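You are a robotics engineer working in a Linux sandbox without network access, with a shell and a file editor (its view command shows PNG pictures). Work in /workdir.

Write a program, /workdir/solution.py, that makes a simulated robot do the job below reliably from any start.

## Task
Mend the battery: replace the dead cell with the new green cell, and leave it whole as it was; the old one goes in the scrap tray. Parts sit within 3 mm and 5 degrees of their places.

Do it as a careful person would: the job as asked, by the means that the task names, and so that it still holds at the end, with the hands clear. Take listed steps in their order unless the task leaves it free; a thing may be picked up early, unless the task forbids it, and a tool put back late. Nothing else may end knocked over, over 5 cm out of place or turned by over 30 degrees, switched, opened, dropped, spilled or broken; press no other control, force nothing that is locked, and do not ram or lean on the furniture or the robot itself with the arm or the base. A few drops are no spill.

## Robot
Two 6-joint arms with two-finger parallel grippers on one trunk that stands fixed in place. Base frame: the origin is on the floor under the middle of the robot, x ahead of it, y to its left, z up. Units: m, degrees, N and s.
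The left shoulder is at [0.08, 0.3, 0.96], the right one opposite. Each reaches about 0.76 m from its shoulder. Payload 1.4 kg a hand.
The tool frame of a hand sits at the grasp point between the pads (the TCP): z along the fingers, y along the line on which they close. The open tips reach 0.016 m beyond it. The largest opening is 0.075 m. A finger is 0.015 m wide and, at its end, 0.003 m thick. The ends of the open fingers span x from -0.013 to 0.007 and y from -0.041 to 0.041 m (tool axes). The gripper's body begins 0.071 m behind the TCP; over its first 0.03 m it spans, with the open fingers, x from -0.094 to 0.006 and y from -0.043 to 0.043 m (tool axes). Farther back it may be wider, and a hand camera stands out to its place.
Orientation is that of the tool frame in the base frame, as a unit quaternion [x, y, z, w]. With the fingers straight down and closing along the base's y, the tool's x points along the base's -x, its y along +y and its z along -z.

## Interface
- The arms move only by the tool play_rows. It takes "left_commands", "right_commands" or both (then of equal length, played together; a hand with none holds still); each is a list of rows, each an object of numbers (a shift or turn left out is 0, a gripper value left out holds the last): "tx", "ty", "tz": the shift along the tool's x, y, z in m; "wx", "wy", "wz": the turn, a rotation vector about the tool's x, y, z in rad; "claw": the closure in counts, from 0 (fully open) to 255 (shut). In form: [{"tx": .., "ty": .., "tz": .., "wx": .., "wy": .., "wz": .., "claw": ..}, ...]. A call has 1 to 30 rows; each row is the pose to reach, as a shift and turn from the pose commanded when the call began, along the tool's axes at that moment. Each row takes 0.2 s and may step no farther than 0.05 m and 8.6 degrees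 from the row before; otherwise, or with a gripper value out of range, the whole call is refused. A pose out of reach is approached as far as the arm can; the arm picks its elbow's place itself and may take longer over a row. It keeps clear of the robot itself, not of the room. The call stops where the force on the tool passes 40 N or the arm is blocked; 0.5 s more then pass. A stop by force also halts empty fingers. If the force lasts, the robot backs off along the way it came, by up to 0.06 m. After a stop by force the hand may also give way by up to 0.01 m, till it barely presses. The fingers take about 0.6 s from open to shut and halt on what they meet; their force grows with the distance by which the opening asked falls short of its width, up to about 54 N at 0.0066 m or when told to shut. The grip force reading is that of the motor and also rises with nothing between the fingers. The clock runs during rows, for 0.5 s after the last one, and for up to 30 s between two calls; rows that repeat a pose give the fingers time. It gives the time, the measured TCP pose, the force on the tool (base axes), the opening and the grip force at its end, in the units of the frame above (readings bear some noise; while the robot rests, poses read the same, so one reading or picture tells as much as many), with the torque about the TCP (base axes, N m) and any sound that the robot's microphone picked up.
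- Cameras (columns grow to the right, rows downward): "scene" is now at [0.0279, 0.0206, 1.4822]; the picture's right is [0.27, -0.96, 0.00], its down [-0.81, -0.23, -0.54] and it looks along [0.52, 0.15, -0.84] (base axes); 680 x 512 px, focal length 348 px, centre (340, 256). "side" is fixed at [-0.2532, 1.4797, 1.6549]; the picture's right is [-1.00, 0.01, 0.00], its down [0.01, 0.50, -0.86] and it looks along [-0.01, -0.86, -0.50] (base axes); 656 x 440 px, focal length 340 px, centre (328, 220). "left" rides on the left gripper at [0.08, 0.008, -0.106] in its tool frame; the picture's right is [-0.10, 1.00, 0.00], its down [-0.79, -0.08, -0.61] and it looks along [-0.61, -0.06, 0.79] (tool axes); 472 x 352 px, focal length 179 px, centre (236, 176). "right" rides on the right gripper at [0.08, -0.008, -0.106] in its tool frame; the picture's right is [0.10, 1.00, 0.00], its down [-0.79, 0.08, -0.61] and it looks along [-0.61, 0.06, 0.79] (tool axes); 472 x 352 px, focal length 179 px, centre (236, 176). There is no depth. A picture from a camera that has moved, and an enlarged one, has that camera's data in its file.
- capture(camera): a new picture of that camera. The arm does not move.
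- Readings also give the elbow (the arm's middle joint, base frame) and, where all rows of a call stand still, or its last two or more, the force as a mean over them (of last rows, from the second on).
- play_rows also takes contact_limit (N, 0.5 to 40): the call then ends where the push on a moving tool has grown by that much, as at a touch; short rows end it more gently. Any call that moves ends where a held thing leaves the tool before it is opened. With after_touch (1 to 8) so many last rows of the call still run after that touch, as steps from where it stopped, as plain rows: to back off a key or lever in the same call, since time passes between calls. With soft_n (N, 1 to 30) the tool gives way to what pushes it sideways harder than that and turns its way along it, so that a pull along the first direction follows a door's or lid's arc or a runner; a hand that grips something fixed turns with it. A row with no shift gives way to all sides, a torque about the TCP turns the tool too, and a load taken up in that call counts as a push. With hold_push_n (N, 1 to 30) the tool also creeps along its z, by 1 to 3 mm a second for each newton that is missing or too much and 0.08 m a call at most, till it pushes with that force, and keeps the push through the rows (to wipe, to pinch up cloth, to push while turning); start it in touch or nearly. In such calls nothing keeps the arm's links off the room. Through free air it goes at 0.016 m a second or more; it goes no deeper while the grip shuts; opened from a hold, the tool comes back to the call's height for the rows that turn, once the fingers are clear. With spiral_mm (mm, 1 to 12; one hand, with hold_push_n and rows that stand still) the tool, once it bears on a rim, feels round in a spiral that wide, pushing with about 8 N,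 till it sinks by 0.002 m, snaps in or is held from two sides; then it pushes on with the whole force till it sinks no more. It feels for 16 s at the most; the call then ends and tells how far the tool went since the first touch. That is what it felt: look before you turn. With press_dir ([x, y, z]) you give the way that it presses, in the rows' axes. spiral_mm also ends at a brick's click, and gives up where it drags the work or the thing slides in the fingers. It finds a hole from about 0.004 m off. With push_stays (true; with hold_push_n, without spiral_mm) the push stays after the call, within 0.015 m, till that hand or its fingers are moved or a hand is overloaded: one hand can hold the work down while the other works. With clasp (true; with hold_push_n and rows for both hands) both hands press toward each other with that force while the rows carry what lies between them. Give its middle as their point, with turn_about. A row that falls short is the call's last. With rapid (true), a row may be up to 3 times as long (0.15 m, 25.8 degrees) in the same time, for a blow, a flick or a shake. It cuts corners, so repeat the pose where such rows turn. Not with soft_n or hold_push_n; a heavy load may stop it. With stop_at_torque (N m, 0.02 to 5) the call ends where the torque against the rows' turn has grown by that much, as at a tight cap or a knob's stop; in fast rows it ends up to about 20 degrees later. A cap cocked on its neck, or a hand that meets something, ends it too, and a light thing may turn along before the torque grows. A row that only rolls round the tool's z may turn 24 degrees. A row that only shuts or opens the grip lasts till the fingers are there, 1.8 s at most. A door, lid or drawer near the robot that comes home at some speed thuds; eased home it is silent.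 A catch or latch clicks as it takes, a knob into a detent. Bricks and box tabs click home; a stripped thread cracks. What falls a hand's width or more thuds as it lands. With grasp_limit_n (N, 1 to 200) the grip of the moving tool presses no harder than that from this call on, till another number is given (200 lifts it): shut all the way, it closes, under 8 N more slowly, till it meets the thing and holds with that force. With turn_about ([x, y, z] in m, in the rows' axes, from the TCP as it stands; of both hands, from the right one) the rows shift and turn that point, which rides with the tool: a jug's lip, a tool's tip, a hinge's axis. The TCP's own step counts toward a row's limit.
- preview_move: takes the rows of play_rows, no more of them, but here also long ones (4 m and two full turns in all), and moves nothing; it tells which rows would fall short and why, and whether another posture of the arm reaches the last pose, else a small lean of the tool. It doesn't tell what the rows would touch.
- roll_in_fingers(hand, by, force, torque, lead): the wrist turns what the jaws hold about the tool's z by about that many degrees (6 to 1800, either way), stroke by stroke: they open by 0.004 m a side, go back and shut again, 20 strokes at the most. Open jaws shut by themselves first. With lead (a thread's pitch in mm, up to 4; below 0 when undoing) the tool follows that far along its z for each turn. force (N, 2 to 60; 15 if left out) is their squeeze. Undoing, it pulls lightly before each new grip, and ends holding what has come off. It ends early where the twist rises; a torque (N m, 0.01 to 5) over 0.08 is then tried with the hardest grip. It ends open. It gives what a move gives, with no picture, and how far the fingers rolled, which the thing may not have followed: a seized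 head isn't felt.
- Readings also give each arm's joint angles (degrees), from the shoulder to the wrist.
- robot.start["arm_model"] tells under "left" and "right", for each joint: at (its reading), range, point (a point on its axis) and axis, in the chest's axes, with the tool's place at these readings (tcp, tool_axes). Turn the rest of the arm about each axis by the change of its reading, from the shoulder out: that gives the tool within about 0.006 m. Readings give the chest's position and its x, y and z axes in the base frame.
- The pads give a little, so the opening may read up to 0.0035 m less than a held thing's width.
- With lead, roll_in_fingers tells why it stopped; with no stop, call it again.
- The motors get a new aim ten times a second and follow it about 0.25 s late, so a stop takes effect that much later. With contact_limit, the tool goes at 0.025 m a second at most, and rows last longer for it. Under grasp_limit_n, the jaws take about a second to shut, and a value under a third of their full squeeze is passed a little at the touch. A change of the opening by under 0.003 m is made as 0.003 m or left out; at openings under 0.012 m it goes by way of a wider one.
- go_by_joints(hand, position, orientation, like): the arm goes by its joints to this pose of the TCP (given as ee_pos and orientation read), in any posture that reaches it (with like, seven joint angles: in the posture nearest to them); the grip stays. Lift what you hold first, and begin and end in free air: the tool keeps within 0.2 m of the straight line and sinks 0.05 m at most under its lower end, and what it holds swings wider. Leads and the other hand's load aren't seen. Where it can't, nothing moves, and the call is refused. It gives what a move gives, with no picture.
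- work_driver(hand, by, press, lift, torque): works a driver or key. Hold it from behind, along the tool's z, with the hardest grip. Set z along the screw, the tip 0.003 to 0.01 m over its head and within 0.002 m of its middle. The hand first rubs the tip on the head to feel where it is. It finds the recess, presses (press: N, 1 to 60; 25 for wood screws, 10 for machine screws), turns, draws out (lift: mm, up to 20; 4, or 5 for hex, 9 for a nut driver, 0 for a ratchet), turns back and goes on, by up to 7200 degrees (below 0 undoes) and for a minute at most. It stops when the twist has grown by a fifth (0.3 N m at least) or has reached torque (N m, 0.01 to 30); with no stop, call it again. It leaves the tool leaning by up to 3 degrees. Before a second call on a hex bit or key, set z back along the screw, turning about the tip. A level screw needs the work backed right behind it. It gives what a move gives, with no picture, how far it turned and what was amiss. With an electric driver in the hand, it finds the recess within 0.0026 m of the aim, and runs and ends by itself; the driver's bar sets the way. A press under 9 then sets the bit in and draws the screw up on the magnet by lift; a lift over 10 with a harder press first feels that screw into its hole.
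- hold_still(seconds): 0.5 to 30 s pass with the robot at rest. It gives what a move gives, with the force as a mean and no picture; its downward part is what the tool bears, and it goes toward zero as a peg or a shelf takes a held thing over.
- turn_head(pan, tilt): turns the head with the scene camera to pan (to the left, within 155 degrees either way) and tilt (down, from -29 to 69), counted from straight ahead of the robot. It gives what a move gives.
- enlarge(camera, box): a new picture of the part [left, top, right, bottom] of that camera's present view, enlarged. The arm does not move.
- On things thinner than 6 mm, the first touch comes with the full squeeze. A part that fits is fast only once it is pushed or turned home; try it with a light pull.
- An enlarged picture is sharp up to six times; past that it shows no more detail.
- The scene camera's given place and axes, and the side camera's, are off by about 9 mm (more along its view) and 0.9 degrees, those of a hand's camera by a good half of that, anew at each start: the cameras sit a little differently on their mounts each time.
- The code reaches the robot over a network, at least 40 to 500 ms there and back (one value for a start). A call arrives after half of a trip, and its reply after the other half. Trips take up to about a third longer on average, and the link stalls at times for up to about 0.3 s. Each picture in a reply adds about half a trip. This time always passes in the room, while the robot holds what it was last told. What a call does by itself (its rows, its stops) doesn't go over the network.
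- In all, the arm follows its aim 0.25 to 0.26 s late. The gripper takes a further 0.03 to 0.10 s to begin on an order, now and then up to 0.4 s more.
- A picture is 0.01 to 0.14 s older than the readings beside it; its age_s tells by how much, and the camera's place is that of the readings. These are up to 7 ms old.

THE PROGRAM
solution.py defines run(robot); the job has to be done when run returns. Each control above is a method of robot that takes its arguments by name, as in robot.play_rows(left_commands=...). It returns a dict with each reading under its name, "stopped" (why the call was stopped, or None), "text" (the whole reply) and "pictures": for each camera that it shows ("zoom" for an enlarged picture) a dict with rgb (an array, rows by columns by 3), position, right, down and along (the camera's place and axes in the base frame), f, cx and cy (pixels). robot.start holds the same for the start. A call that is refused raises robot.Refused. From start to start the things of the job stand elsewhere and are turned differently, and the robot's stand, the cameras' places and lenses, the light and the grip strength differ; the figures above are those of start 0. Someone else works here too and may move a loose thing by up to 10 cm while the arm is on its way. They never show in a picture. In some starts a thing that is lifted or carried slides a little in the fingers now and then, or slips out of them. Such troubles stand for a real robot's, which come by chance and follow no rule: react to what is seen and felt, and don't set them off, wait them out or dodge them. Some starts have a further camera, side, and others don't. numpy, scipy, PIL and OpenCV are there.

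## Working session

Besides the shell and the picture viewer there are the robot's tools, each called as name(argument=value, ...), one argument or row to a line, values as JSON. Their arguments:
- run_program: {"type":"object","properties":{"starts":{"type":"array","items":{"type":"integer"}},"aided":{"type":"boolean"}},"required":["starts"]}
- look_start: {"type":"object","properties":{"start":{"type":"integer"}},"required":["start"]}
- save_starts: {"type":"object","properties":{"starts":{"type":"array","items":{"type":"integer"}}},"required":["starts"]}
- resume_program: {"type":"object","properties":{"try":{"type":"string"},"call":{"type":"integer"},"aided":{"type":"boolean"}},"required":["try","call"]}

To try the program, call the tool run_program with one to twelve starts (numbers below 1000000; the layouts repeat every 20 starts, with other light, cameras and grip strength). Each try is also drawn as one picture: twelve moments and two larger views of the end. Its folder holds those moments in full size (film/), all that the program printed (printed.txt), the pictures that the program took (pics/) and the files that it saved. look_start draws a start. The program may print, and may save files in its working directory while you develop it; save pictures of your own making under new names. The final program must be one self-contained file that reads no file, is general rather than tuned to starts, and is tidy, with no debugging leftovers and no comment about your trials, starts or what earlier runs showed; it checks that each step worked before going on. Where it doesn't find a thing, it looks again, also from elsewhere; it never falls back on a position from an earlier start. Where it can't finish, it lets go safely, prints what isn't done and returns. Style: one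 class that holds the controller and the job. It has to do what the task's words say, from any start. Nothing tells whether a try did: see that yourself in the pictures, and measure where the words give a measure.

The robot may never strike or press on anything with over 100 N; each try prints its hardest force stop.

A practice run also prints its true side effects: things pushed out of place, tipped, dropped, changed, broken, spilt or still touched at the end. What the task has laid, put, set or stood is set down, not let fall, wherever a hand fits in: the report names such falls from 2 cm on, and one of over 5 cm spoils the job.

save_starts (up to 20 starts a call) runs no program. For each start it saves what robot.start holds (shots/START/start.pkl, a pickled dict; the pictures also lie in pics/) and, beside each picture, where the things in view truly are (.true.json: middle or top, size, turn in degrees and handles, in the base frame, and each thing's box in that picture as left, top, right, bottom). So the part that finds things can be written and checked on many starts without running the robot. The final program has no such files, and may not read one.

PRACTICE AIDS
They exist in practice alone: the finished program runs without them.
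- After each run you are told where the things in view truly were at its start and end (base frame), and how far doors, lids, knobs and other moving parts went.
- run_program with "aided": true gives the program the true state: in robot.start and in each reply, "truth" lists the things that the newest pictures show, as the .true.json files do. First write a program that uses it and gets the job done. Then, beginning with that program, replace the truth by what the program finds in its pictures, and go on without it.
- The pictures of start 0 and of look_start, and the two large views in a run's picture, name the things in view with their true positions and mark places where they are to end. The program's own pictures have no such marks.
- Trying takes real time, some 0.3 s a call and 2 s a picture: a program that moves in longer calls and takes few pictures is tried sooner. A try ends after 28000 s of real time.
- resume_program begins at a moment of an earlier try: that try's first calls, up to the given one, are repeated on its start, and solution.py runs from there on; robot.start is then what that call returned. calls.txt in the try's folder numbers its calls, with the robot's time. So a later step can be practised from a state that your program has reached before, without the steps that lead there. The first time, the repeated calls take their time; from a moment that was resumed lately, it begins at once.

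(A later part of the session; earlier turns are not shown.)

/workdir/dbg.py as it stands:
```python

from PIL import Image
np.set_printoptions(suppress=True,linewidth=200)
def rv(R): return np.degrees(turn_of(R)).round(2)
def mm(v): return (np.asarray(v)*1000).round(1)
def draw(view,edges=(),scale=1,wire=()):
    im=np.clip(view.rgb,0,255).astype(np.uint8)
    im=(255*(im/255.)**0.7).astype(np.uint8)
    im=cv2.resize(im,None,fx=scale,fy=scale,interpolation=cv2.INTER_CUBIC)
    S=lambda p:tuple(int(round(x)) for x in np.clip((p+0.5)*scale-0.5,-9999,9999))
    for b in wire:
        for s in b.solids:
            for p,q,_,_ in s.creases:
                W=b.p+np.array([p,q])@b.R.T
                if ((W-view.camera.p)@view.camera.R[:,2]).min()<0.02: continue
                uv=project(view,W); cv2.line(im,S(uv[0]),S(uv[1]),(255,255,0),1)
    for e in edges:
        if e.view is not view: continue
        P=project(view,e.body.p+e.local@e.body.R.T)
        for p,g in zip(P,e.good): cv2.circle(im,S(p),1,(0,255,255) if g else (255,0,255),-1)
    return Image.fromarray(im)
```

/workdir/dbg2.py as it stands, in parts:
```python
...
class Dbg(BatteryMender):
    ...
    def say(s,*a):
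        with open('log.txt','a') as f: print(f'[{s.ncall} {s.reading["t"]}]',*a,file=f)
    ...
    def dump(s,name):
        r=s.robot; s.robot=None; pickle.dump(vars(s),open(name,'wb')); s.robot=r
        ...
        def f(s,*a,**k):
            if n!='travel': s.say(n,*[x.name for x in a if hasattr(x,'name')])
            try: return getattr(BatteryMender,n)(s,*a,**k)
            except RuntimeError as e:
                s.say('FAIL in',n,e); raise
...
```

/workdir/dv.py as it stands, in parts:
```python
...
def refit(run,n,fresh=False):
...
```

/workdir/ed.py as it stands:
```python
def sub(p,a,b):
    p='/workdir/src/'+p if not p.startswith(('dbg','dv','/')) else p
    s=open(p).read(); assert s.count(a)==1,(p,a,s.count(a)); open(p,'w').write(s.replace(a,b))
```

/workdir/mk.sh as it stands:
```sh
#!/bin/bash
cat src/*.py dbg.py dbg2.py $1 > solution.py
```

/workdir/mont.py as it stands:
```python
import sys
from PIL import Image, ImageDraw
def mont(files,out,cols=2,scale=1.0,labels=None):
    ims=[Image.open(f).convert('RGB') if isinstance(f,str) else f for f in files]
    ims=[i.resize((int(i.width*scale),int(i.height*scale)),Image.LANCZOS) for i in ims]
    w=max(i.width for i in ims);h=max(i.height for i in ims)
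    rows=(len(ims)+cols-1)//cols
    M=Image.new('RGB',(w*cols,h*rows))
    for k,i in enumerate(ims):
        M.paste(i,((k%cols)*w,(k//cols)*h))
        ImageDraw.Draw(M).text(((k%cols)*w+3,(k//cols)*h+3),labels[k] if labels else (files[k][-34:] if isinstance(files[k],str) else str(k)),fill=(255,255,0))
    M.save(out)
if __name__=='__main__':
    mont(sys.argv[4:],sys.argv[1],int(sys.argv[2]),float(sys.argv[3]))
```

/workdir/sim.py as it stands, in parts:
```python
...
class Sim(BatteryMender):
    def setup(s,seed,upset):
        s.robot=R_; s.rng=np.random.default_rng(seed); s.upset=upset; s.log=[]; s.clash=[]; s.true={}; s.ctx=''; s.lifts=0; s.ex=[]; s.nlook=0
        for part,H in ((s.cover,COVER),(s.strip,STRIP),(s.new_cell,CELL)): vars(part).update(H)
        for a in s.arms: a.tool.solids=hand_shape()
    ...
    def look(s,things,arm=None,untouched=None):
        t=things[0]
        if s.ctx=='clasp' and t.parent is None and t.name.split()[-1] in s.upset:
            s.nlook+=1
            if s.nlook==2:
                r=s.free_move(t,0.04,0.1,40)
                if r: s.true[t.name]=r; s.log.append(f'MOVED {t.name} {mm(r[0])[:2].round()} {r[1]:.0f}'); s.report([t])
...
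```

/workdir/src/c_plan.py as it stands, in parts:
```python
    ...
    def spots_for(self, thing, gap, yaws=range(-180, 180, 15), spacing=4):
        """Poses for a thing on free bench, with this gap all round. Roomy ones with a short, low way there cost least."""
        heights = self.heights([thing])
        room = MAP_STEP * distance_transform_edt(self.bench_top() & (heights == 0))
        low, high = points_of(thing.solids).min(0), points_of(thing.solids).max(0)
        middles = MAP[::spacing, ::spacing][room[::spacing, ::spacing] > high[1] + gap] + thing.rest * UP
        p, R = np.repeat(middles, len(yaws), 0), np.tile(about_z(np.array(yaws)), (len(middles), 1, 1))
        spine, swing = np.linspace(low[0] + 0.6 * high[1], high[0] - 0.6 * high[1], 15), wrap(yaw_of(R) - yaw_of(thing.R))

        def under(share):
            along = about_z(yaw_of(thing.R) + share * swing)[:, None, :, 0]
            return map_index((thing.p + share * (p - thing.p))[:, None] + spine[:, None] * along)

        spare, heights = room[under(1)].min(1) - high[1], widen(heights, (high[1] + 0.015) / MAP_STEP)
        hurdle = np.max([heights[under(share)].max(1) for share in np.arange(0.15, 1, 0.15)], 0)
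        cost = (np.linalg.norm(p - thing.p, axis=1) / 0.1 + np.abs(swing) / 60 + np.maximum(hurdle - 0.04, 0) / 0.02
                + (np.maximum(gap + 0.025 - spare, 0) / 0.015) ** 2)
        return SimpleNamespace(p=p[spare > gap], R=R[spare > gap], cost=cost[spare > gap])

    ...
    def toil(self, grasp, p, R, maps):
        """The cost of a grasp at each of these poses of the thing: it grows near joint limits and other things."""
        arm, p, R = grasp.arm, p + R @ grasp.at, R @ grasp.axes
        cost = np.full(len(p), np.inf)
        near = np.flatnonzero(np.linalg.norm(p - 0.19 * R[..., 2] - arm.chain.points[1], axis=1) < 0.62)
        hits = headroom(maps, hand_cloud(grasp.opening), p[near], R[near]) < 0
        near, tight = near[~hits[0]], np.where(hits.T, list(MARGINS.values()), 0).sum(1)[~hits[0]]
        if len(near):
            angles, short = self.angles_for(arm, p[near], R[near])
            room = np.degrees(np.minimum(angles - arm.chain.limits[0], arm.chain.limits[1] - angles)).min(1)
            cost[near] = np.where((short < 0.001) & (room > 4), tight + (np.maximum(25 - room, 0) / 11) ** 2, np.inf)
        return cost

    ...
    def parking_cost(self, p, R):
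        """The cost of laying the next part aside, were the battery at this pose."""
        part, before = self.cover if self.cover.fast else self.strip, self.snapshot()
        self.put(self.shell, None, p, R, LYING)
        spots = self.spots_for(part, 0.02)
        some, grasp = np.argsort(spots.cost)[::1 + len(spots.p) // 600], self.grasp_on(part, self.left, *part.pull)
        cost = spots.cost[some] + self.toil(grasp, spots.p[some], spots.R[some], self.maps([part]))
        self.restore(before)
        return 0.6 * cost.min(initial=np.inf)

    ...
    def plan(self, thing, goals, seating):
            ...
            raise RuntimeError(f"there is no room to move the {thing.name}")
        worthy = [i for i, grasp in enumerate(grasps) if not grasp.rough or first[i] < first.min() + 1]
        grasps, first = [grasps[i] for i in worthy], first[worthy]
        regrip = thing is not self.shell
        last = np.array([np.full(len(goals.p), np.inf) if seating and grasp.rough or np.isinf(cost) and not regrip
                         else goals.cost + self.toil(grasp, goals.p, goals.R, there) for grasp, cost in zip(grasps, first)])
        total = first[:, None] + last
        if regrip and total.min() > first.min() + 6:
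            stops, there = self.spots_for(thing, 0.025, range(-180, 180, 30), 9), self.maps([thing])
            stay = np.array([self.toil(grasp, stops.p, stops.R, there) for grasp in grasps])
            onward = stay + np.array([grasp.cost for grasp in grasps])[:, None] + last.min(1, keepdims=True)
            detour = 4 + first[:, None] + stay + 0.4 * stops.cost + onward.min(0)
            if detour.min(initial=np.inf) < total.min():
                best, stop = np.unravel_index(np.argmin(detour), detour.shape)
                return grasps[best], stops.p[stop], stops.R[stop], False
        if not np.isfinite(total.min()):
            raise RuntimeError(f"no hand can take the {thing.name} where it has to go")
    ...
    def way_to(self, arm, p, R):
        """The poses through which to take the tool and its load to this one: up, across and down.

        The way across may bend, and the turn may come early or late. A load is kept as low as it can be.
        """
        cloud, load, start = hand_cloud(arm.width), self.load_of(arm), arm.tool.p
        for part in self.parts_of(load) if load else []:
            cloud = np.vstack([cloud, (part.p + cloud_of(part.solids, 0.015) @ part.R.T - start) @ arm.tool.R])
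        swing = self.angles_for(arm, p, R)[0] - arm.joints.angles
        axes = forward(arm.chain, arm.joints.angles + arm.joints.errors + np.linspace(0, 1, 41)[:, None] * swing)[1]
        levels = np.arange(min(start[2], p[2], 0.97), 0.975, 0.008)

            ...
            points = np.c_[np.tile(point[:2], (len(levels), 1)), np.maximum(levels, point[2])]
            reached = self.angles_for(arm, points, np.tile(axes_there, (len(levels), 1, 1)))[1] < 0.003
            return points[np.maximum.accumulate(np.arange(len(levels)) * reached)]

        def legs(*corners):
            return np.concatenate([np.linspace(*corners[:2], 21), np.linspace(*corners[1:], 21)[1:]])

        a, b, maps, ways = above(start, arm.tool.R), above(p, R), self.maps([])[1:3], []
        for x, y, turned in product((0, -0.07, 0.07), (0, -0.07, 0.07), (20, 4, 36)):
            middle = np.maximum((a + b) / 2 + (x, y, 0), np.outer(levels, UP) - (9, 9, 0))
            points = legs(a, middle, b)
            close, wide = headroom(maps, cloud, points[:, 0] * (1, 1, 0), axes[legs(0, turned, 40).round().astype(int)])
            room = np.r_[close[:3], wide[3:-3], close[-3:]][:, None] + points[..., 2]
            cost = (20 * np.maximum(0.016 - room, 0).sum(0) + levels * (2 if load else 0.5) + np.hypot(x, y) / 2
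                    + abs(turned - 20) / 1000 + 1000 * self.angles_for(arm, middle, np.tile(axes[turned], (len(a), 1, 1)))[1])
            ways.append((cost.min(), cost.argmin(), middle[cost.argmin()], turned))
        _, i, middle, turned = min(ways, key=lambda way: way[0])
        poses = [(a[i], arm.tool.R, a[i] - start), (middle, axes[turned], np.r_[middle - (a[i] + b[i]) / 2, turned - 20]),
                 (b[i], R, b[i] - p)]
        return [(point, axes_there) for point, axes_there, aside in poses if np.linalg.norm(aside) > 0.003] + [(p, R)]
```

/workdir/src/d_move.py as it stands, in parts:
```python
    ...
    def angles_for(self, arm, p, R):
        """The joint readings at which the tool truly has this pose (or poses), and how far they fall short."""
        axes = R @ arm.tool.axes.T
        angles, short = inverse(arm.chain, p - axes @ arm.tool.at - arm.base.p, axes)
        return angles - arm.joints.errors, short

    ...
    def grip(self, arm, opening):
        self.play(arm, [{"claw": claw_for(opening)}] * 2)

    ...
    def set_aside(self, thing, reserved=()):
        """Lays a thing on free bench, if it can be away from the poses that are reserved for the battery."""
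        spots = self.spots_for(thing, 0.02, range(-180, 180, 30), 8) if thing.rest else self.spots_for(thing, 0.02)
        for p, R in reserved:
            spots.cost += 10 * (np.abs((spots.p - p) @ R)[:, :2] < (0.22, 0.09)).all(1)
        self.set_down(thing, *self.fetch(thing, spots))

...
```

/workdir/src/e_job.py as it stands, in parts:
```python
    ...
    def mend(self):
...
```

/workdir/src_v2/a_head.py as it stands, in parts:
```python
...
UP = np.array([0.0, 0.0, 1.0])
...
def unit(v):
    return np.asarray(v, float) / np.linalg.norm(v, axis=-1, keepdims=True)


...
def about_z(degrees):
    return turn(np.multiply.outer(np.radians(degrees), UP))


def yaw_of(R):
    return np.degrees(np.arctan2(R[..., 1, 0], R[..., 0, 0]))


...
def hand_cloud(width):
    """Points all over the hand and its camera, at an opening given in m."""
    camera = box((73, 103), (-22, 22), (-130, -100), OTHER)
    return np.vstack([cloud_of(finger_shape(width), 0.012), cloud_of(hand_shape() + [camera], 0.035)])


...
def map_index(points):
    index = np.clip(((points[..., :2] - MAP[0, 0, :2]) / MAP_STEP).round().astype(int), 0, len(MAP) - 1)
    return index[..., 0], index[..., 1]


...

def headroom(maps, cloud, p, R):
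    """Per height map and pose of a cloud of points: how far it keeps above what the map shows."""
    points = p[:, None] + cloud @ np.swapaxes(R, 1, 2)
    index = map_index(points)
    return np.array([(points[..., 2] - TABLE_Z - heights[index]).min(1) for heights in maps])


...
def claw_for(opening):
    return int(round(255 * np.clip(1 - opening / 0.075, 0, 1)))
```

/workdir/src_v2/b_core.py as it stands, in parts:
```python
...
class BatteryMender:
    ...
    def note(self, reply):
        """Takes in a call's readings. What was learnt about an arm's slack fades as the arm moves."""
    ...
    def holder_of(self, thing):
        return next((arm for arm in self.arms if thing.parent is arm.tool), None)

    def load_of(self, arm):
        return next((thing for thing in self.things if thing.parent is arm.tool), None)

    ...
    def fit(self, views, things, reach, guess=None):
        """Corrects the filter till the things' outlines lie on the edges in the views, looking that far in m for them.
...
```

```bash
cd /workdir && cat > e1.py <<'E'
from ed import sub
sub('a_head.py','''def headroom(maps, cloud, p, R):
    """Per height map and pose of a cloud of points: how far it keeps above what the map shows."""
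    points = p[:, None] + cloud @ np.swapaxes(R, 1, 2)
    index = map_index(points)
''','''def headroom(maps, chain, cloud, p, R):
    """Per height map and pose of an arm's tool: how far a cloud in its axes keeps above what the map shows.

    The motor on the wrist counts too; it sticks out away from the shoulder, however the hand is rolled.
    """
    wrist = p + R @ (-0.044, 0, -0.166)
    across = unit(np.cross(UP, wrist - chain.points[0]))
    out = unit(np.cross(R[..., 2], across))
    motor = np.array(list(product((0.04, 0.086), (-0.03, 0, 0.03), (-0.03, 0.03))))
    points = np.concatenate([p[:, None] + cloud @ np.swapaxes(R, 1, 2),
                             wrist[:, None] + motor @ np.stack([out, across, np.cross(out, across)], 1)], 1)
    index = map_index(points)
''')
sub('c_plan.py',"headroom(maps, hand_cloud(grasp.opening), p[near], R[near])","headroom(maps, arm.chain, hand_cloud(grasp.opening), p[near], R[near])")
sub('c_plan.py','''        for x, y, turned in product((0, -0.07, 0.07), (0, -0.07, 0.07), (20, 4, 36)):
            middle = np.maximum((a + b) / 2 + (x, y, 0), np.outer(levels, UP) - (9, 9, 0))
            points = legs(a, middle, b)
            close, wide = headroom(maps, cloud, points[:, 0] * (1, 1, 0), axes[legs(0, turned, 40).round().astype(int)])
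            room = np.r_[close[:3], wide[3:-3], close[-3:]][:, None] + points[..., 2]
            cost = (20 * np.maximum(0.016 - room, 0).sum(0) + levels * (2 if load else 0.5) + np.hypot(x, y) / 2
                    + abs(turned - 20) / 1000 + 1000 * self.angles_for(arm, middle, np.tile(axes[turned], (len(a), 1, 1)))[1])
            ways.append((cost.min(), cost.argmin(), middle[cost.argmin()], turned))
''','''        bends = sorted(product(np.arange(-3, 4) * 0.06, repeat=2), key=np.linalg.norm)
        for bend, turned in product(bends, (20, 4, 36)):
            cost = levels * (2 if load else 0.5) + np.linalg.norm(bend) / 2 + abs(turned - 20) / 1000
            if ways and min(way[0] for way in ways) < cost[0] - 0.02:
                break
            middle = np.c_[(a + b)[:, :2] / 2 + bend, np.maximum((a + b)[:, 2] / 2, levels)]
            points, turns = legs(a, middle, b), axes[legs(0, turned, 40).round().astype(int)]
            close, wide = headroom(maps, arm.chain, cloud, points[:, 0] * (1, 1, 0), turns)
            room = np.r_[close[:3], wide[3:-3], close[-3:]][:, None] + points[..., 2]
            cost += 20 * np.maximum(0.016 - room, 0).sum(0)
            if not ways or cost.min() < min(way[0] for way in ways):
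                cost += 1000 * self.angles_for(arm, middle, np.tile(axes[turned], (len(a), 1, 1)))[1]
                ways.append((cost.min(), cost.argmin(), middle[cost.argmin()], turned))
''')
sub('c_plan.py','''        """Poses for a thing on free bench, with this gap all round. Roomy ones with a short, low way there cost least."""''','''        """Poses for a thing on free bench, at least this gap all round. Roomy ones with a short, low way cost least."""''')
sub('c_plan.py',"(np.maximum(gap + 0.025 - spare, 0) / 0.015) ** 2)","(np.maximum((0.032 if thing is self.shell else 0.045) - spare, 0) / 0.015) ** 2)")
sub('c_plan.py',"spots = self.spots_for(part, 0.02)\n","spots = self.spots_for(part, 0.01)\n")
sub('c_plan.py',"self.spots_for(thing, 0.025, range(-180, 180, 30), 9)","self.spots_for(thing, 0.018, range(-180, 180, 30), 9)")
sub('d_move.py',"spots = self.spots_for(thing, 0.02, range(-180, 180, 30), 8) if thing.rest else self.spots_for(thing, 0.02)","spots = self.spots_for(thing, 0.018, range(-180, 180, 30), 8) if thing.rest else self.spots_for(thing, 0.01)")
E
python3 e1.py; cat > simall.sh <<'E'
export OMP_NUM_THREADS=1 OPENBLAS_NUM_THREADS=1
(python3 sim.py "$1" "$2" 0 1 2 3 4 5 6 7 8 9 > a.txt 2>&1 &  python3 sim.py "$1" "$2" 10 11 12 13 14 15 16 17 18 19 > b.txt 2>&1; wait); cat a.txt b.txt > sim.txt
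E
bash simall.sh - '[0]'; cut -c1-420 sim.txt
```

```text
0 0 OK 34s battery:l>0.48,0.19,-75 cover:l~>0.56,0.26,-75 clamp:l~>0.35,0.34,30 dead:l>0.65,0.02,-45 battery:l>0.48,0.24,-25   
1 0 OK 33s cover:l~>0.40,0.32,-90 clamp:l~>0.57,0.23,-75 dead:l>0.60,-0.02,-34   
2 0 OK 31s battery:l>0.47,0.27,-86 cover:l~>0.37,0.34,-90 clamp:l~>0.54,0.15,-90 dead:l>0.41,0.05,44 battery:l>0.47,0.22,-16   
3 0 OK 38s cover:l~>0.57,0.21,-60 clamp:l~>0.43,0.26,-60 dead:r>0.59,-0.12,149   
4 0 OK 28s new:l>0.56,0.16,0 battery:l>0.45,0.29,-86 cover:l~>0.54,0.37,-75 clamp:l~>0.38,0.39,-90 dead:l>0.50,0.04,-71 battery:l>0.49,0.30,-26   
5 0 OK 18s battery:l>0.50,0.12,-71 cover:l~>0.54,0.23,-60 clamp:l~>0.43,0.05,-45 dead:l>0.65,0.05,-15 battery:l>0.49,0.23,-51   
6 0 OK 36s battery:l>0.43,0.25,-71 cover:l~>0.54,0.24,-75 clamp:l~>0.35,0.24,-75 dead:l>0.56,-0.08,-30 battery:l>0.43,0.25,-21   
7 0 OK 30s battery:l>0.41,0.21,-85 cover:l~>0.56,0.16,-60 clamp:l~>0.38,0.47,-30 dead:l>0.59,-0.09,-44 battery:l>0.53,0.19,-55   
8 0 OK 24s battery:l>0.54,0.20,-90 cover:l~>0.57,0.40,-30 clamp:l~>0.45,0.34,-75 dead:l>0.64,0.06,-65 battery:l>0.57,0.31,-40   
9 0 OK 25s battery:l>0.42,0.30,-78 cover:l~>0.51,0.31,-75 clamp:l~>0.41,0.53,-15 dead:l>0.63,0.09,-11 battery:l>0.45,0.27,-58   
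10 0 OK 29s battery:l>0.43,0.31,-85 cover:l~>0.54,0.32,-75 clamp:l~>0.48,0.51,0 dead:l>0.63,0.03,-17 battery:l>0.50,0.27,-35   
11 0 OK 22s new:l>0.46,0.51,-30 battery:l>0.44,0.29,-82 cover:l~>0.59,0.29,-45 clamp:l~>0.32,0.40,45 dead:l>0.56,0.11,17 battery:l>0.57,0.27,-52   
12 0 OK 23s battery:l>0.38,0.27,-68 cover:l~>0.56,0.11,-60 clamp:l~>0.30,0.11,-45 dead:l>0.59,-0.10,-44 battery:l>0.45,0.18,-28   
13 0 OK 26s battery:l>0.54,0.14,-80 cover:l~>0.40,0.32,-75 clamp:l~>0.33,0.31,-75 dead:l>0.44,0.04,36 battery:l>0.53,0.16,-30   
14 0 OK 40s new:l>0.43,0.45,-120 battery:l>0.37,0.31,-73 cover:l~>0.46,0.59,-60 clamp:l~>0.48,0.32,-90 dead:l>0.54,0.15,47 battery:l>0.38,0.32,-33   
15 0 OK 33s battery:l>0.51,0.24,-91 cover:l~>0.53,0.51,-60 clamp:l~>0.45,0.32,-90 dead:l>0.63,-0.07,-30 battery:l>0.50,0.26,-61   
16 0 OK 36s new:l>0.40,0.00,0 cover:l~>0.48,0.37,-75 clamp:l~>0.54,0.43,-75 dead:l>0.55,-0.12,-63   
17 0 OK 21s battery:l>0.48,0.19,-76 cover:l~>0.57,0.23,-75 clamp:l~>0.48,0.39,-75 dead:l>0.64,-0.01,-14 battery:l>0.56,0.27,-76   
18 0 OK 31s battery:l>0.54,0.20,-95 cover:l~>0.45,0.27,-90 clamp:l~>0.46,0.47,-45 dead:l>0.61,-0.06,-45 battery:l>0.50,0.23,-55 CLASH ['l::hand@[208. 455. 954.] -11 n2'] 
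19 0 OK 23s battery:l>0.48,0.21,-79 cover:l~>0.57,0.23,-75 clamp:l~>0.43,0.47,-45 dead:l>0.66,0.00,-15 battery:l>0.46,0.27,-39   
```

```bash
cd /workdir && cat > t40.py <<'E'
from dv import *
m,views,things,reach,guess=refit('runs/027_start45',47)
m.fit(views,things,reach)
t=m.strip; R=about_z(45); axes=R@t.axes.T; p=np.array([0.51,0.53,0.76])-axes@t.at
t0=time.process_time()
for q,A in m.way_to(m.left,p,axes): print(mm(q),round(yaw_of(A@t.axes)))
print(time.process_time()-t0)
E
python3 t40.py
python3 - <<'E'
s=open('/workdir/sim.py').read()
s=s.replace("s.nlook=0","s.nlook={}").replace("""            s.nlook+=1
            if s.nlook==2:""","""            s.nlook[t.name]=s.nlook.get(t.name,0)+1
            if s.nlook[t.name]==2:""")
open('/workdir/sim.py','w').write(s)
E
nohup bash -c "bash simall.sh cell,strip,cover '[1,2,3]'; cp sim.txt sim1.txt; bash simall.sh battery '[1,2]'; cp sim.txt sim2.txt" > /dev/null 2>&1 &
```

```text
[510.7  63.9 899.4] -70
[334.9 301.9 899.4] 34
[519.2 539.9 899.4] 45
[519.2 539.9 779.4] 45
0.2435910939999999
```

```bash
cd /workdir && grep -l "slipped" runs/*/log.txt; for f in $(grep -l "slipped" runs/*/log.txt); do n=$(grep -n -m1 "slipped" $f | cut -d: -f1); sed -n "$((n-12)),$((n+1))p" $f | grep -v " fit" | cut -c1-200; done; echo; grep -h "in hand" runs/02[5-7]*/log.txt | awk '{$1="";$2="";print}' | python3 -c "
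import sys,re,numpy as np
for l in sys.stdin:
    v=[float(x) for x in re.findall(r'-?\d+\.?\d*',l)]
    if np.abs(v[:3]).max()>6 or np.abs(v[3:6]).max()>9: print(l.strip())
" | head -30
```

```text
runs/020_start17/log.txt
runs/021_start14/log.txt
[186 210.5]        play left 3 [] p [427.4 400.  759.9] F [0.2, -0.4, 0.9] w 0.0318
[187 211.7]        play left 2 [] p [427.8 400.6 759.4] F [0.1, -0.3, 3.2] w 0.0168
[188 214.0]        play left 8 [] p [426.5 399.8 778.5] F [0.7, 1.3, -2.1] w 0.0168
[191 214.0]      in hand new cell [ 1.1 -0.2  1. ] [ 0.01 -0.23  0.54]
[191 214.0] plan new cell left lean -20 flip -> [547.2 225.9 757.3] -95 tilt 0 True 0.3s
[192 216.8]        play left 2 [] p [427.  398.8 818.6] F [0.3, 0.3, -1.5] w 0.0168
[193 216.8]    !! stopped in row 10 (left hand): the held thing left the tool; the commanded pose is now the measured one None
[193 219.9]        play left 11 [] p [525.3 257.5 820.6] F [-2.6, 0.5, -0.2] w 0.0
[193 219.9] FAIL in travel the new cell slipped out of the fingers
[193 219.9] FAIL in put_in the new cell slipped out of the fingers
[41 43.9]        play left 3 [] p [210.4 309.5 759.7] F [-1.0, -0.1, 0.8] w 0.0324
[42 45.1]        play left 2 [] p [210.1 309.8 759.7] F [-0.8, -0.4, 4.7] w 0.017
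[43 47.4]        play left 8 [] p [210.2 309.1 780.5] F [0.4, 0.6, -1.5] w 0.017
[46 47.4]      in hand new cell [ 0.9 -0.4 -0.5] [ 0.01  3.66 -0.  ]
[46 47.4] plan new cell left lean 18 flip  -> [366.  450.  749.2] -150 tilt 0 True 9.6s
[46 47.4] set_down new cell
[47 47.4]    !! stopped in row 4 (left hand): the held thing left the tool; the commanded pose is now the measured one None
[47 59.9]        play left 6 [] p [209.5 309.3 867.2] F [0.3, 0.2, -1.3] w 0.0
[47 59.9] FAIL in travel the new cell slipped out of the fingers
[47 59.9] FAIL in set_down the new cell slipped out of the fingers

in hand cover [0.1 0.1 6.5] [ 0.16 -1.75 -0.04]
in hand cover [0.2 0. 7.3] [ 0.15 -1.55 -0.05]
in hand cover [-0.1 0. 7.5] [ 0.15 -1.41 -0.06]
in hand cover [-1.7 -0.4 16.6] [-0.49 -1.17 0.81]
in hand cover [ 2.6 -0.1 8.5] [ 0.2 -1.22 -0.27]
in hand cover [ 4.8 -0.3 16.2] [ 0.19 -5.98 0.16]
in hand cover [0.3 0. 6.1] [ 0.04 -1.76 0.11]
in hand cover [0.5 0. 6.2] [ 0.05 -1.69 0.12]
```

```bash
cd /workdir && cat > x4.py <<'E'
import fcntl
class Fault(Dbg):
    def __init__(s,robot):
        with open('/workdir/faults.txt','r+') as f:
            fcntl.flock(f,fcntl.LOCK_EX); L=f.read().split('\n'); f.seek(0); f.truncate(); f.write('\n'.join(L[1:]))
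        s.faults=[tuple(x.strip().split(',')) for x in L[0].split(';') if x.strip()]; print('FAULTS',s.faults); s.holds={}; s.trav=False
        super().__init__(robot)
    def take_hold(s,t,arm): s.holds[t.name]=s.holds.get(t.name,0)+1; super().take_hold(t,arm)
    def due(s,arm,when):
        t=arm and s.load_of(arm)
        k=t and (t.name,str(s.holds[t.name]),when); k2=t and (t.name,'*',when)
        for x in (k,k2):
            if x in s.faults: s.faults.remove(x); return True
    def drop(s,arm):
        s.say('INJECT',s.load_of(arm).name,mm(s.load_of(arm).p))
        s.note(s.robot.play_rows(**{arm.hand+'_commands':[{'claw':claw_for(arm.grasp.breadth+0.014)}]*2})); s.grip(arm,0)
    def look_round(s,arm=None):
        if s.due(arm,'lift'): s.drop(arm)
        super().look_round(arm)
    def seat(s,part):
        if s.due(s.holder_of(part),'over'): s.drop(s.holder_of(part))
        return super().seat(part)
    def play(s,arm,rows,**o):
        if 'tx' in rows[-1] and len(rows)>1 and np.linalg.norm((arm.R@[rows[-1][k] for k in('tx','ty','tz')])[:2])>0.03 and s.due(arm,'mid'):
            super().play(arm,rows[:(len(rows)+1)//2]); s.drop(arm)
        super().play(arm,rows,**o)
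    def recover(s):
        super().recover()
        s.say('   truth',[(k,v['centre'],v.get('turn')) for k,v in s.truth.items() if any(w in k for w in('cell','cover','strip','shell'))])
def run(robot):
    x=Fault(robot)
    try: x.mend()
    finally: x.dump('state_end.pkl')
E
cat > e1.py <<'E'
from ed import sub
sub('c_plan.py','''            cost += 20 * np.maximum(0.016 - room, 0).sum(0)
''','''            cost += 20 * np.maximum(0.016 - room, 0).sum(0) + 0.3 * bool(load and not self.bench[map_index(middle[0])])
''')
sub('c_plan.py',"A load is kept as low as it can be.","A load is kept low, and over the bench.")
E
python3 e1.py
cat > faults.txt <<'E'
new cell,*,over; battery,1,mid
cover,1,lift; dead cell,1,mid
clamp strip,1,lift; new cell,*,mid
clamp strip,*,over; dead cell,1,lift
cover,*,over; clamp strip,1,mid
cover,1,mid
E
./mk.sh x4.py; cat a.txt b.txt | grep -E "FAILED|CLASH|Trouble" | cut -c1-500
```

```text
10 1 FAILED 34s battery:l>0.43,0.31,-85 cover:l~>0.54,0.32,-75 clamp:l~>0.48,0.51,0 dead:l>0.63,0.03,-17 MOVED new cell [510.  71.] 35 MOVED clamp strip [403. 562.] 4   ['Trouble: there is no room to move the clamp strip']
```

run_program(
  starts=[60,61,62,63,66,67],
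  aided=true,
)

```text
start 60: the program ran to its end; ended at 132 s after 91 calls; force stops 0; side effects: none; picture: runs/029_start60/film.png
truly, at the start (base frame, m): battery shell middle [0.487, 0.237, 0.755], turned -25.0 degrees; green cell middle [0.381, 0.15, 0.749], turned 66.0 degrees; black battery cover middle [0.473, 0.244, 0.766], turned -25.0 degrees; scrap tray top [0.64, 0.035, 0.744], turned 90.0 degrees; cradle middle [0.334, 0.228, 0.747], turned -45.0 degrees; red controller card middle [0.294, 0.431, 0.786], turned -45.0 degrees; blue bumper middle [0.212, 0.334, 0.747], turned -45.0 degrees; red bumper middle [0.18, 0.366, 0.747], turned -45.0 degrees; white dust filter middle [0.253, 0.472, 0.79], turned -45.0 degrees; yellow bumper middle [0.147, 0.399, 0.747], turned -45.0 degrees; fan rack middle [0.253, 0.472, 0.75], turned -45.0 degrees; case fan middle [0.215, 0.511, 0.781], turned -45.0 degrees; green bumper middle [0.115, 0.431, 0.747], turned -45.0 degrees; scrap tray middle [0.64, 0.035, 0.752], turned 90.0 degrees
truly, at the end (base frame, m): battery shell middle [0.473, 0.167, 0.755], turned -75.0 degrees; green cell middle [0.381, 0.15, 0.749], turned 66.0 degrees; black battery cover middle [0.452, 0.166, 0.776], turned -72.0 degrees; scrap tray top [0.64, 0.035, 0.744], turned 90.0 degrees; white dust filter middle [0.253, 0.472, 0.79], turned -45.0 degrees; red controller card middle [0.294, 0.431, 0.786], turned -45.0 degrees; case fan middle [0.215, 0.511, 0.781], turned -45.0 degrees; fan rack middle [0.253, 0.472, 0.75], turned -45.0 degrees; yellow bumper middle [0.147, 0.399, 0.747], turned -45.0 degrees; red bumper middle [0.18, 0.366, 0.747], turned -45.0 degrees; green bumper middle [0.115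, 0.431, 0.747], turned -45.0 degrees; blue bumper middle [0.212, 0.334, 0.747], turned -45.0 degrees; drive store base middle [0.066, 0.631, 0.814], turned -45.0 degrees; cradle middle [0.334, 0.228, 0.747], turned -45.0 degrees; top bar middle [0.144, 0.709, 0.753], turned -45.0 degrees; leaflet middle [0.281, 0.846, 0.873], turned -45.0 degrees
FAULTS [('cover', '1', 'lift'), ('dead cell', '1', 'mid')]
Trouble: the cover slipped out of the fingers
Trouble: there is no room to move the battery
Trouble: there is no room to move the battery
Trouble: there is no room to move the battery
Trouble: there is no room to move the battery
Trouble: there is no room to move the battery
Trouble: there is no room to move the battery
Trouble: there is no room to move the battery
Not done: taking the clamp strip off; putting the dead cell in the scrap tray; putting the new cell in; fitting the clamp strip; fitting the cover; putting the battery back in its place; the last check

start 61: the program ran to its end; ended at 351 s after 254 calls; force stops 0; side effects: none; picture: runs/029_start61/film.png
truly, at the start (base frame, m): battery shell middle [0.494, 0.2, 0.755], turned -82.0 degrees; green cell middle [0.403, 0.065, 0.749], turned 177.0 degrees; black battery cover middle [0.492, 0.215, 0.766], turned -82.0 degrees; scrap tray top [0.588, -0.014, 0.744], turned -19.0 degrees; red controller card middle [0.259, 0.396, 0.786], turned -45.0 degrees; cradle middle [0.299, 0.193, 0.747], turned -45.0 degrees; blue bumper middle [0.177, 0.298, 0.747], turned -45.0 degrees; white dust filter middle [0.218, 0.437, 0.79], turned -45.0 degrees; fan rack middle [0.218, 0.437, 0.75], turned -45.0 degrees; case fan middle [0.18, 0.475, 0.781], turned -45.0 degrees;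 yellow bumper middle [0.112, 0.363, 0.747], turned -45.0 degrees; green bumper middle [0.079, 0.396, 0.747], turned -45.0 degrees; scrap tray middle [0.588, -0.014, 0.752], turned -19.0 degrees
truly, at the end (base frame, m): battery shell middle [0.492, 0.217, 0.755], turned -81.0 degrees; green cell middle [0.485, 0.232, 0.757], turned -81.0 degrees; black battery cover middle [0.489, 0.232, 0.766], turned -81.0 degrees; dead cell middle [0.591, -0.018, 0.753], turned -19.0 degrees; scrap tray top [0.588, -0.014, 0.744], turned -19.0 degrees; red controller card middle [0.259, 0.396, 0.786], turned -45.0 degrees; white dust filter middle [0.218, 0.437, 0.79], turned -45.0 degrees; case fan middle [0.18, 0.475, 0.781], turned -45.0 degrees; fan rack middle [0.218, 0.437, 0.75], turned -45.0 degrees; yellow bumper middle [0.112, 0.363, 0.747], turned -45.0 degrees; blue bumper middle [0.177, 0.298, 0.747], turned -45.0 degrees; green bumper middle [0.079, 0.396, 0.747], turned -45.0 degrees; drive store base middle [0.03, 0.596, 0.814], turned -45.0 degrees; top bar middle [0.108, 0.674, 0.753], turned -45.0 degrees; cradle middle [0.299, 0.193, 0.747], turned -45.0 degrees; leaflet middle [0.245, 0.811, 0.873], turned -45.0 degrees
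FAULTS [('cover', '1', 'mid')]
Trouble: the cover slipped out of the fingers
The battery is mended, and the dead cell is in the scrap tray.

start 62: the program ran to its end; ended at 422 s after 311 calls; force stops 0; side effects: none; picture: runs/029_start62/film.png
truly, at the start (base frame, m): battery shell middle [0.485, 0.209, 0.755], turned -16.0 degrees; green cell middle [0.344, 0.119, 0.752], turned 145.0 degrees; black battery cover middle [0.471, 0.213, 0.766], turned -16.0 degrees; scrap tray top [0.407, 0.047, 0.744], turned 43.0 degrees; red controller card middle [0.259, 0.396, 0.786], turned -45.0 degrees; white dust filter middle [0.218, 0.437, 0.79], turned -45.0 degrees; blue bumper middle [0.177, 0.298, 0.747], turned -45.0 degrees; fan rack middle [0.218, 0.437, 0.75], turned -45.0 degrees; case fan middle [0.18, 0.475, 0.781], turned -45.0 degrees; scrap tray middle [0.407, 0.047, 0.752], turned 43.0 degrees; red bumper middle [0.144, 0.331, 0.747], turned -45.0 degrees; cradle middle [0.296, 0.168, 0.747], turned -50.0 degrees; yellow bumper middle [0.112, 0.363, 0.747], turned -45.0 degrees; green bumper middle [0.079, 0.396, 0.747], turned -45.0 degrees; black knurled nut middle [0.018, 0.441, 0.748], turned -45.0 degrees; drive store base middle [0.03, 0.596, 0.814], turned -45.0 degrees
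truly, at the end (base frame, m): battery shell middle [0.486, 0.202, 0.755], turned -17.0 degrees; green cell middle [0.469, 0.202, 0.757], turned -17.0 degrees; black battery cover middle [0.471, 0.207, 0.766], turned -17.0 degrees; dead cell middle [0.407, 0.048, 0.753], turned 43.0 degrees; scrap tray top [0.407, 0.047, 0.744], turned 43.0 degrees; red controller card middle [0.259, 0.396, 0.786], turned -45.0 degrees; white dust filter middle [0.218, 0.437, 0.79], turned -45.0 degrees; case fan middle [0.18, 0.475, 0.781], turned -45.0 degrees; fan rack middle [0.218, 0.437, 0.75], turned -45.0 degrees; red bumper middle [0.144, 0.331, 0.747], turned -45.0 degrees; yellow bumper middle [0.112, 0.363, 0.747], turned -45.0 degrees; blue bumper middle [0.177, 0.298, 0.747], turned -45.0 degrees; green bumper middle [0.079, 0.396, 0.747], turned -45.0 degrees; black knurled nut middle [0.018, 0.441, 0.748], turned -45.0 degrees; drive store base middle [0.03, 0.596, 0.814], turned -45.0 degrees; top bar middle [0.108, 0.674, 0.753], turned -45.0 degrees
FAULTS [('clamp strip', '*', 'over'), ('dead cell', '1', 'lift')]
Trouble: the dead cell slipped out of the fingers
Trouble: the clamp strip slipped out of the fingers
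The battery is mended, and the dead cell is in the scrap tray.

start 63: the program ran to its end; ended at 333 s after 258 calls; force stops 0; side effects: none; picture: runs/029_start63/film.png
truly, at the start (base frame, m): battery shell middle [0.441, 0.044, 0.755], turned -59.0 degrees; green cell middle [0.527, 0.114, 0.749], turned 15.0 degrees; black battery cover middle [0.434, 0.057, 0.766], turned -59.0 degrees; scrap tray top [0.593, -0.107, 0.744], turned -45.0 degrees; white dust filter middle [0.218, 0.437, 0.79], turned -45.0 degrees; red controller card middle [0.259, 0.396, 0.786], turned -45.0 degrees; case fan middle [0.18, 0.475, 0.781], turned -45.0 degrees; fan rack middle [0.218, 0.437, 0.75], turned -45.0 degrees; leaflet middle [0.245, 0.811, 0.873], turned -45.0 degrees; top bar middle [0.108, 0.674, 0.753], turned -45.0 degrees; yellow bumper middle [0.112, 0.363, 0.747], turned -45.0 degrees; green bumper middle [0.079, 0.396, 0.747], turned -45.0 degrees; blue bumper middle [0.177, 0.298, 0.747], turned -45.0 degrees; scrap tray middle [0.593, -0.107, 0.752], turned -45.0 degrees; drive store base middle [0.03, 0.596, 0.814], turned -45.0 degrees; black knurled nut middle [0.018, 0.441, 0.748], turned -45.0 degrees
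truly, at the end (base frame, m): battery shell middle [0.441, 0.058, 0.755], turned -58.0 degrees; green cell middle [0.429, 0.068, 0.757], turned -58.0 degrees; black battery cover middle [0.433, 0.071, 0.766], turned -57.0 degrees; dead cell middle [0.599, -0.107, 0.753], turned 150.0 degrees; scrap tray top [0.593, -0.107, 0.744], turned -45.0 degrees; red controller card middle [0.259, 0.396, 0.786], turned -45.0 degrees; white dust filter middle [0.218, 0.437, 0.79], turned -45.0 degrees; case fan middle [0.18, 0.475, 0.781], turned -45.0 degrees; fan rack middle [0.218, 0.437, 0.75], turned -45.0 degrees; yellow bumper middle [0.112, 0.363, 0.747], turned -45.0 degrees; blue bumper middle [0.177, 0.298, 0.747], turned -45.0 degrees; green bumper middle [0.079, 0.396, 0.747], turned -45.0 degrees; black knurled nut middle [0.018, 0.441, 0.748], turned -45.0 degrees; drive store base middle [0.03, 0.596, 0.814], turned -45.0 degrees; cradle middle [0.299, 0.193, 0.747], turned -45.0 degrees; top bar middle [0.108, 0.674, 0.753], turned -45.0 degrees
FAULTS [('new cell', '*', 'over'), ('battery', '1', 'mid')]
Trouble: the new cell slipped out of the fingers
The battery is mended, and the dead cell is in the scrap tray.

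start 66: the program ran to its end; ended at 415 s after 322 calls; force stops 0; side effects: none; picture: runs/029_start66/film.png
truly, at the start (base frame, m): battery shell middle [0.449, 0.251, 0.755], turned -21.0 degrees; green cell middle [0.395, 0.041, 0.749], turned -23.0 degrees; black battery cover middle [0.435, 0.256, 0.766], turned -21.0 degrees; scrap tray top [0.557, -0.072, 0.744], turned -45.0 degrees; red controller card middle [0.224, 0.431, 0.786], turned -45.0 degrees; cradle middle [0.264, 0.228, 0.747], turned -45.0 degrees; blue bumper middle [0.141, 0.334, 0.747], turned -45.0 degrees; white dust filter middle [0.182, 0.472, 0.79], turned -45.0 degrees; red bumper middle [0.109, 0.366, 0.747], turned -45.0 degrees; fan rack middle [0.182, 0.472, 0.75], turned -45.0 degrees; case fan middle [0.144, 0.511, 0.781], turned -45.0 degrees; yellow bumper middle [0.076, 0.399, 0.747], turned -45.0 degrees; scrap tray middle [0.557, -0.072, 0.752], turned -45.0 degrees; green bumper middle [0.044, 0.431, 0.747], turned -45.0 degrees
truly, at the end (base frame, m): battery shell middle [0.452, 0.25, 0.755], turned -21.0 degrees; black battery cover middle [0.438, 0.255, 0.766], turned -21.0 degrees; dead cell middle [0.564, -0.075, 0.753], turned -30.0 degrees; scrap tray top [0.557, -0.072, 0.744], turned -45.0 degrees; red controller card middle [0.224, 0.431, 0.786], turned -45.0 degrees; white dust filter middle [0.182, 0.472, 0.79], turned -45.0 degrees; case fan middle [0.144, 0.511, 0.781], turned -45.0 degrees; fan rack middle [0.182, 0.472, 0.75], turned -45.0 degrees; blue bumper middle [0.141, 0.334, 0.747], turned -45.0 degrees; red bumper middle [0.109, 0.366, 0.747], turned -45.0 degrees; yellow bumper middle [0.076, 0.399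, 0.747], turned -45.0 degrees; green bumper middle [0.044, 0.431, 0.747], turned -45.0 degrees; cradle middle [0.264, 0.228, 0.747], turned -45.0 degrees; drive store base middle [-0.005, 0.631, 0.814], turned -45.0 degrees; top bar middle [0.073, 0.709, 0.753], turned -45.0 degrees; scrap tray middle [0.557, -0.072, 0.752], turned -45.0 degrees
FAULTS [('cover', '*', 'over'), ('clamp strip', '1', 'mid')]
Trouble: the clamp strip slipped out of the fingers
Trouble: the cover slipped out of the fingers
The battery is mended, and the dead cell is in the scrap tray.

start 67: the program ran to its end; ended at 568 s after 377 calls; force stops 0; side effects: none; picture: runs/029_start67/film.png
truly, at the start (base frame, m): battery shell middle [0.528, 0.181, 0.755], turned -56.0 degrees; green cell middle [0.49, 0.105, 0.749], turned -52.0 degrees; black battery cover middle [0.519, 0.193, 0.766], turned -56.0 degrees; scrap tray top [0.593, -0.107, 0.744], turned -45.0 degrees; red controller card middle [0.259, 0.396, 0.786], turned -45.0 degrees; cradle middle [0.299, 0.193, 0.747], turned -45.0 degrees; white dust filter middle [0.218, 0.437, 0.79], turned -45.0 degrees; blue bumper middle [0.177, 0.298, 0.747], turned -45.0 degrees; fan rack middle [0.218, 0.437, 0.75], turned -45.0 degrees; red bumper middle [0.144, 0.331, 0.747], turned -45.0 degrees; case fan middle [0.18, 0.475, 0.781], turned -45.0 degrees; yellow bumper middle [0.112, 0.363, 0.747], turned -45.0 degrees; leaflet middle [0.708, 0.28, 0.873], turned -41.0 degrees; green bumper middle [0.079, 0.396, 0.747], turned -45.0 degrees; scrap tray middle [0.593, -0.107, 0.752], turned -45.0 degrees
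truly, at the end (base frame, m): battery shell middle [0.522, 0.175, 0.755], turned -57.0 degrees; black battery cover middle [0.514, 0.187, 0.766], turned -57.0 degrees; dead cell middle [0.592, -0.115, 0.753], turned -29.0 degrees; scrap tray top [0.593, -0.107, 0.744], turned -45.0 degrees; red controller card middle [0.259, 0.396, 0.786], turned -45.0 degrees; white dust filter middle [0.218, 0.437, 0.79], turned -45.0 degrees; case fan middle [0.18, 0.475, 0.781], turned -45.0 degrees; fan rack middle [0.218, 0.437, 0.75], turned -45.0 degrees; yellow bumper middle [0.112, 0.363, 0.747], turned -45.0 degrees; green bumper middle [0.079, 0.396, 0.747], turned -45.0 degrees; blue bumper middle [0.177, 0.298, 0.747], turned -45.0 degrees; drive store base middle [0.03, 0.596, 0.814], turned -45.0 degrees; cradle middle [0.299, 0.193, 0.747], turned -45.0 degrees; top bar middle [0.108, 0.674, 0.753], turned -45.0 degrees; leaflet middle [0.245, 0.811, 0.873], turned -45.0 degrees; scrap tray middle [0.593, -0.107, 0.752], turned -45.0 degrees
FAULTS [('clamp strip', '1', 'lift'), ('new cell', '*', 'mid')]
Trouble: the clamp strip slipped out of the fingers
Trouble: the battery is not where it should be
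Trouble: the new cell slipped out of the fingers
Trouble: the clamp strip is not where it should be
The battery is mended, and the dead cell is in the scrap tray.
```

```bash
cd /workdir && ls && cp -r src src_v3 && wc -l src/*.py && grep -E "FAILED|CLASH|Trouble" sim1.txt sim2.txt; ps aux | grep sim.py | head
```

```text
a.txt
b.txt
col.py
dbg.py
dbg2.py
dev.py
dv.py
e1.py
e2.py
e3.py
e4.py
e5.py
e6.py
e7.py
ed.py
faults.txt
latest.pkl
lib0.py
mk.sh
mklatest.py
model.py
mont.py
pics
prof
runs
shots
sim.py
sim.txt
simall.sh
solution.py
src
src_old
src_v1
src_v2
start0
states
t1.py
t10.py
t11.py
t12.py
t13.py
t14.py
t15.py
t16.py
t17.py
t18.py
t19.py
t2.py
t20.py
t21.py
t3.py
t31.py
t32.py
t33.py
t34.py
t35.py
t36.py
t37.py
t38.py
t39.py
t4.py
t40.py
t5.py
t6.py
t7.py
t8.py
t9.py
tmp_a.png
tmp_m.png
tmp_m2.png
tmp_map.png
tmp_map11.png
tmp_map31.png
tmp_w0.png
tmp_w1.png
tmp_w2.png
tmp_w3.png
topmap.py
v
vis.py
x0.py
x1.py
x2.py
x3.py
x4.py
x9.py
  500 src/a_head.py
  408 src/b_core.py
  218 src/c_plan.py
  159 src/d_move.py
  235 src/e_job.py
 1520 total
agent     6603  0.0  0.0   4320  2676 ?        S    16:40   0:00 grep sim.pygrep: sim1.txt: No such file or directory
grep: sim2.txt: No such file or directory
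```

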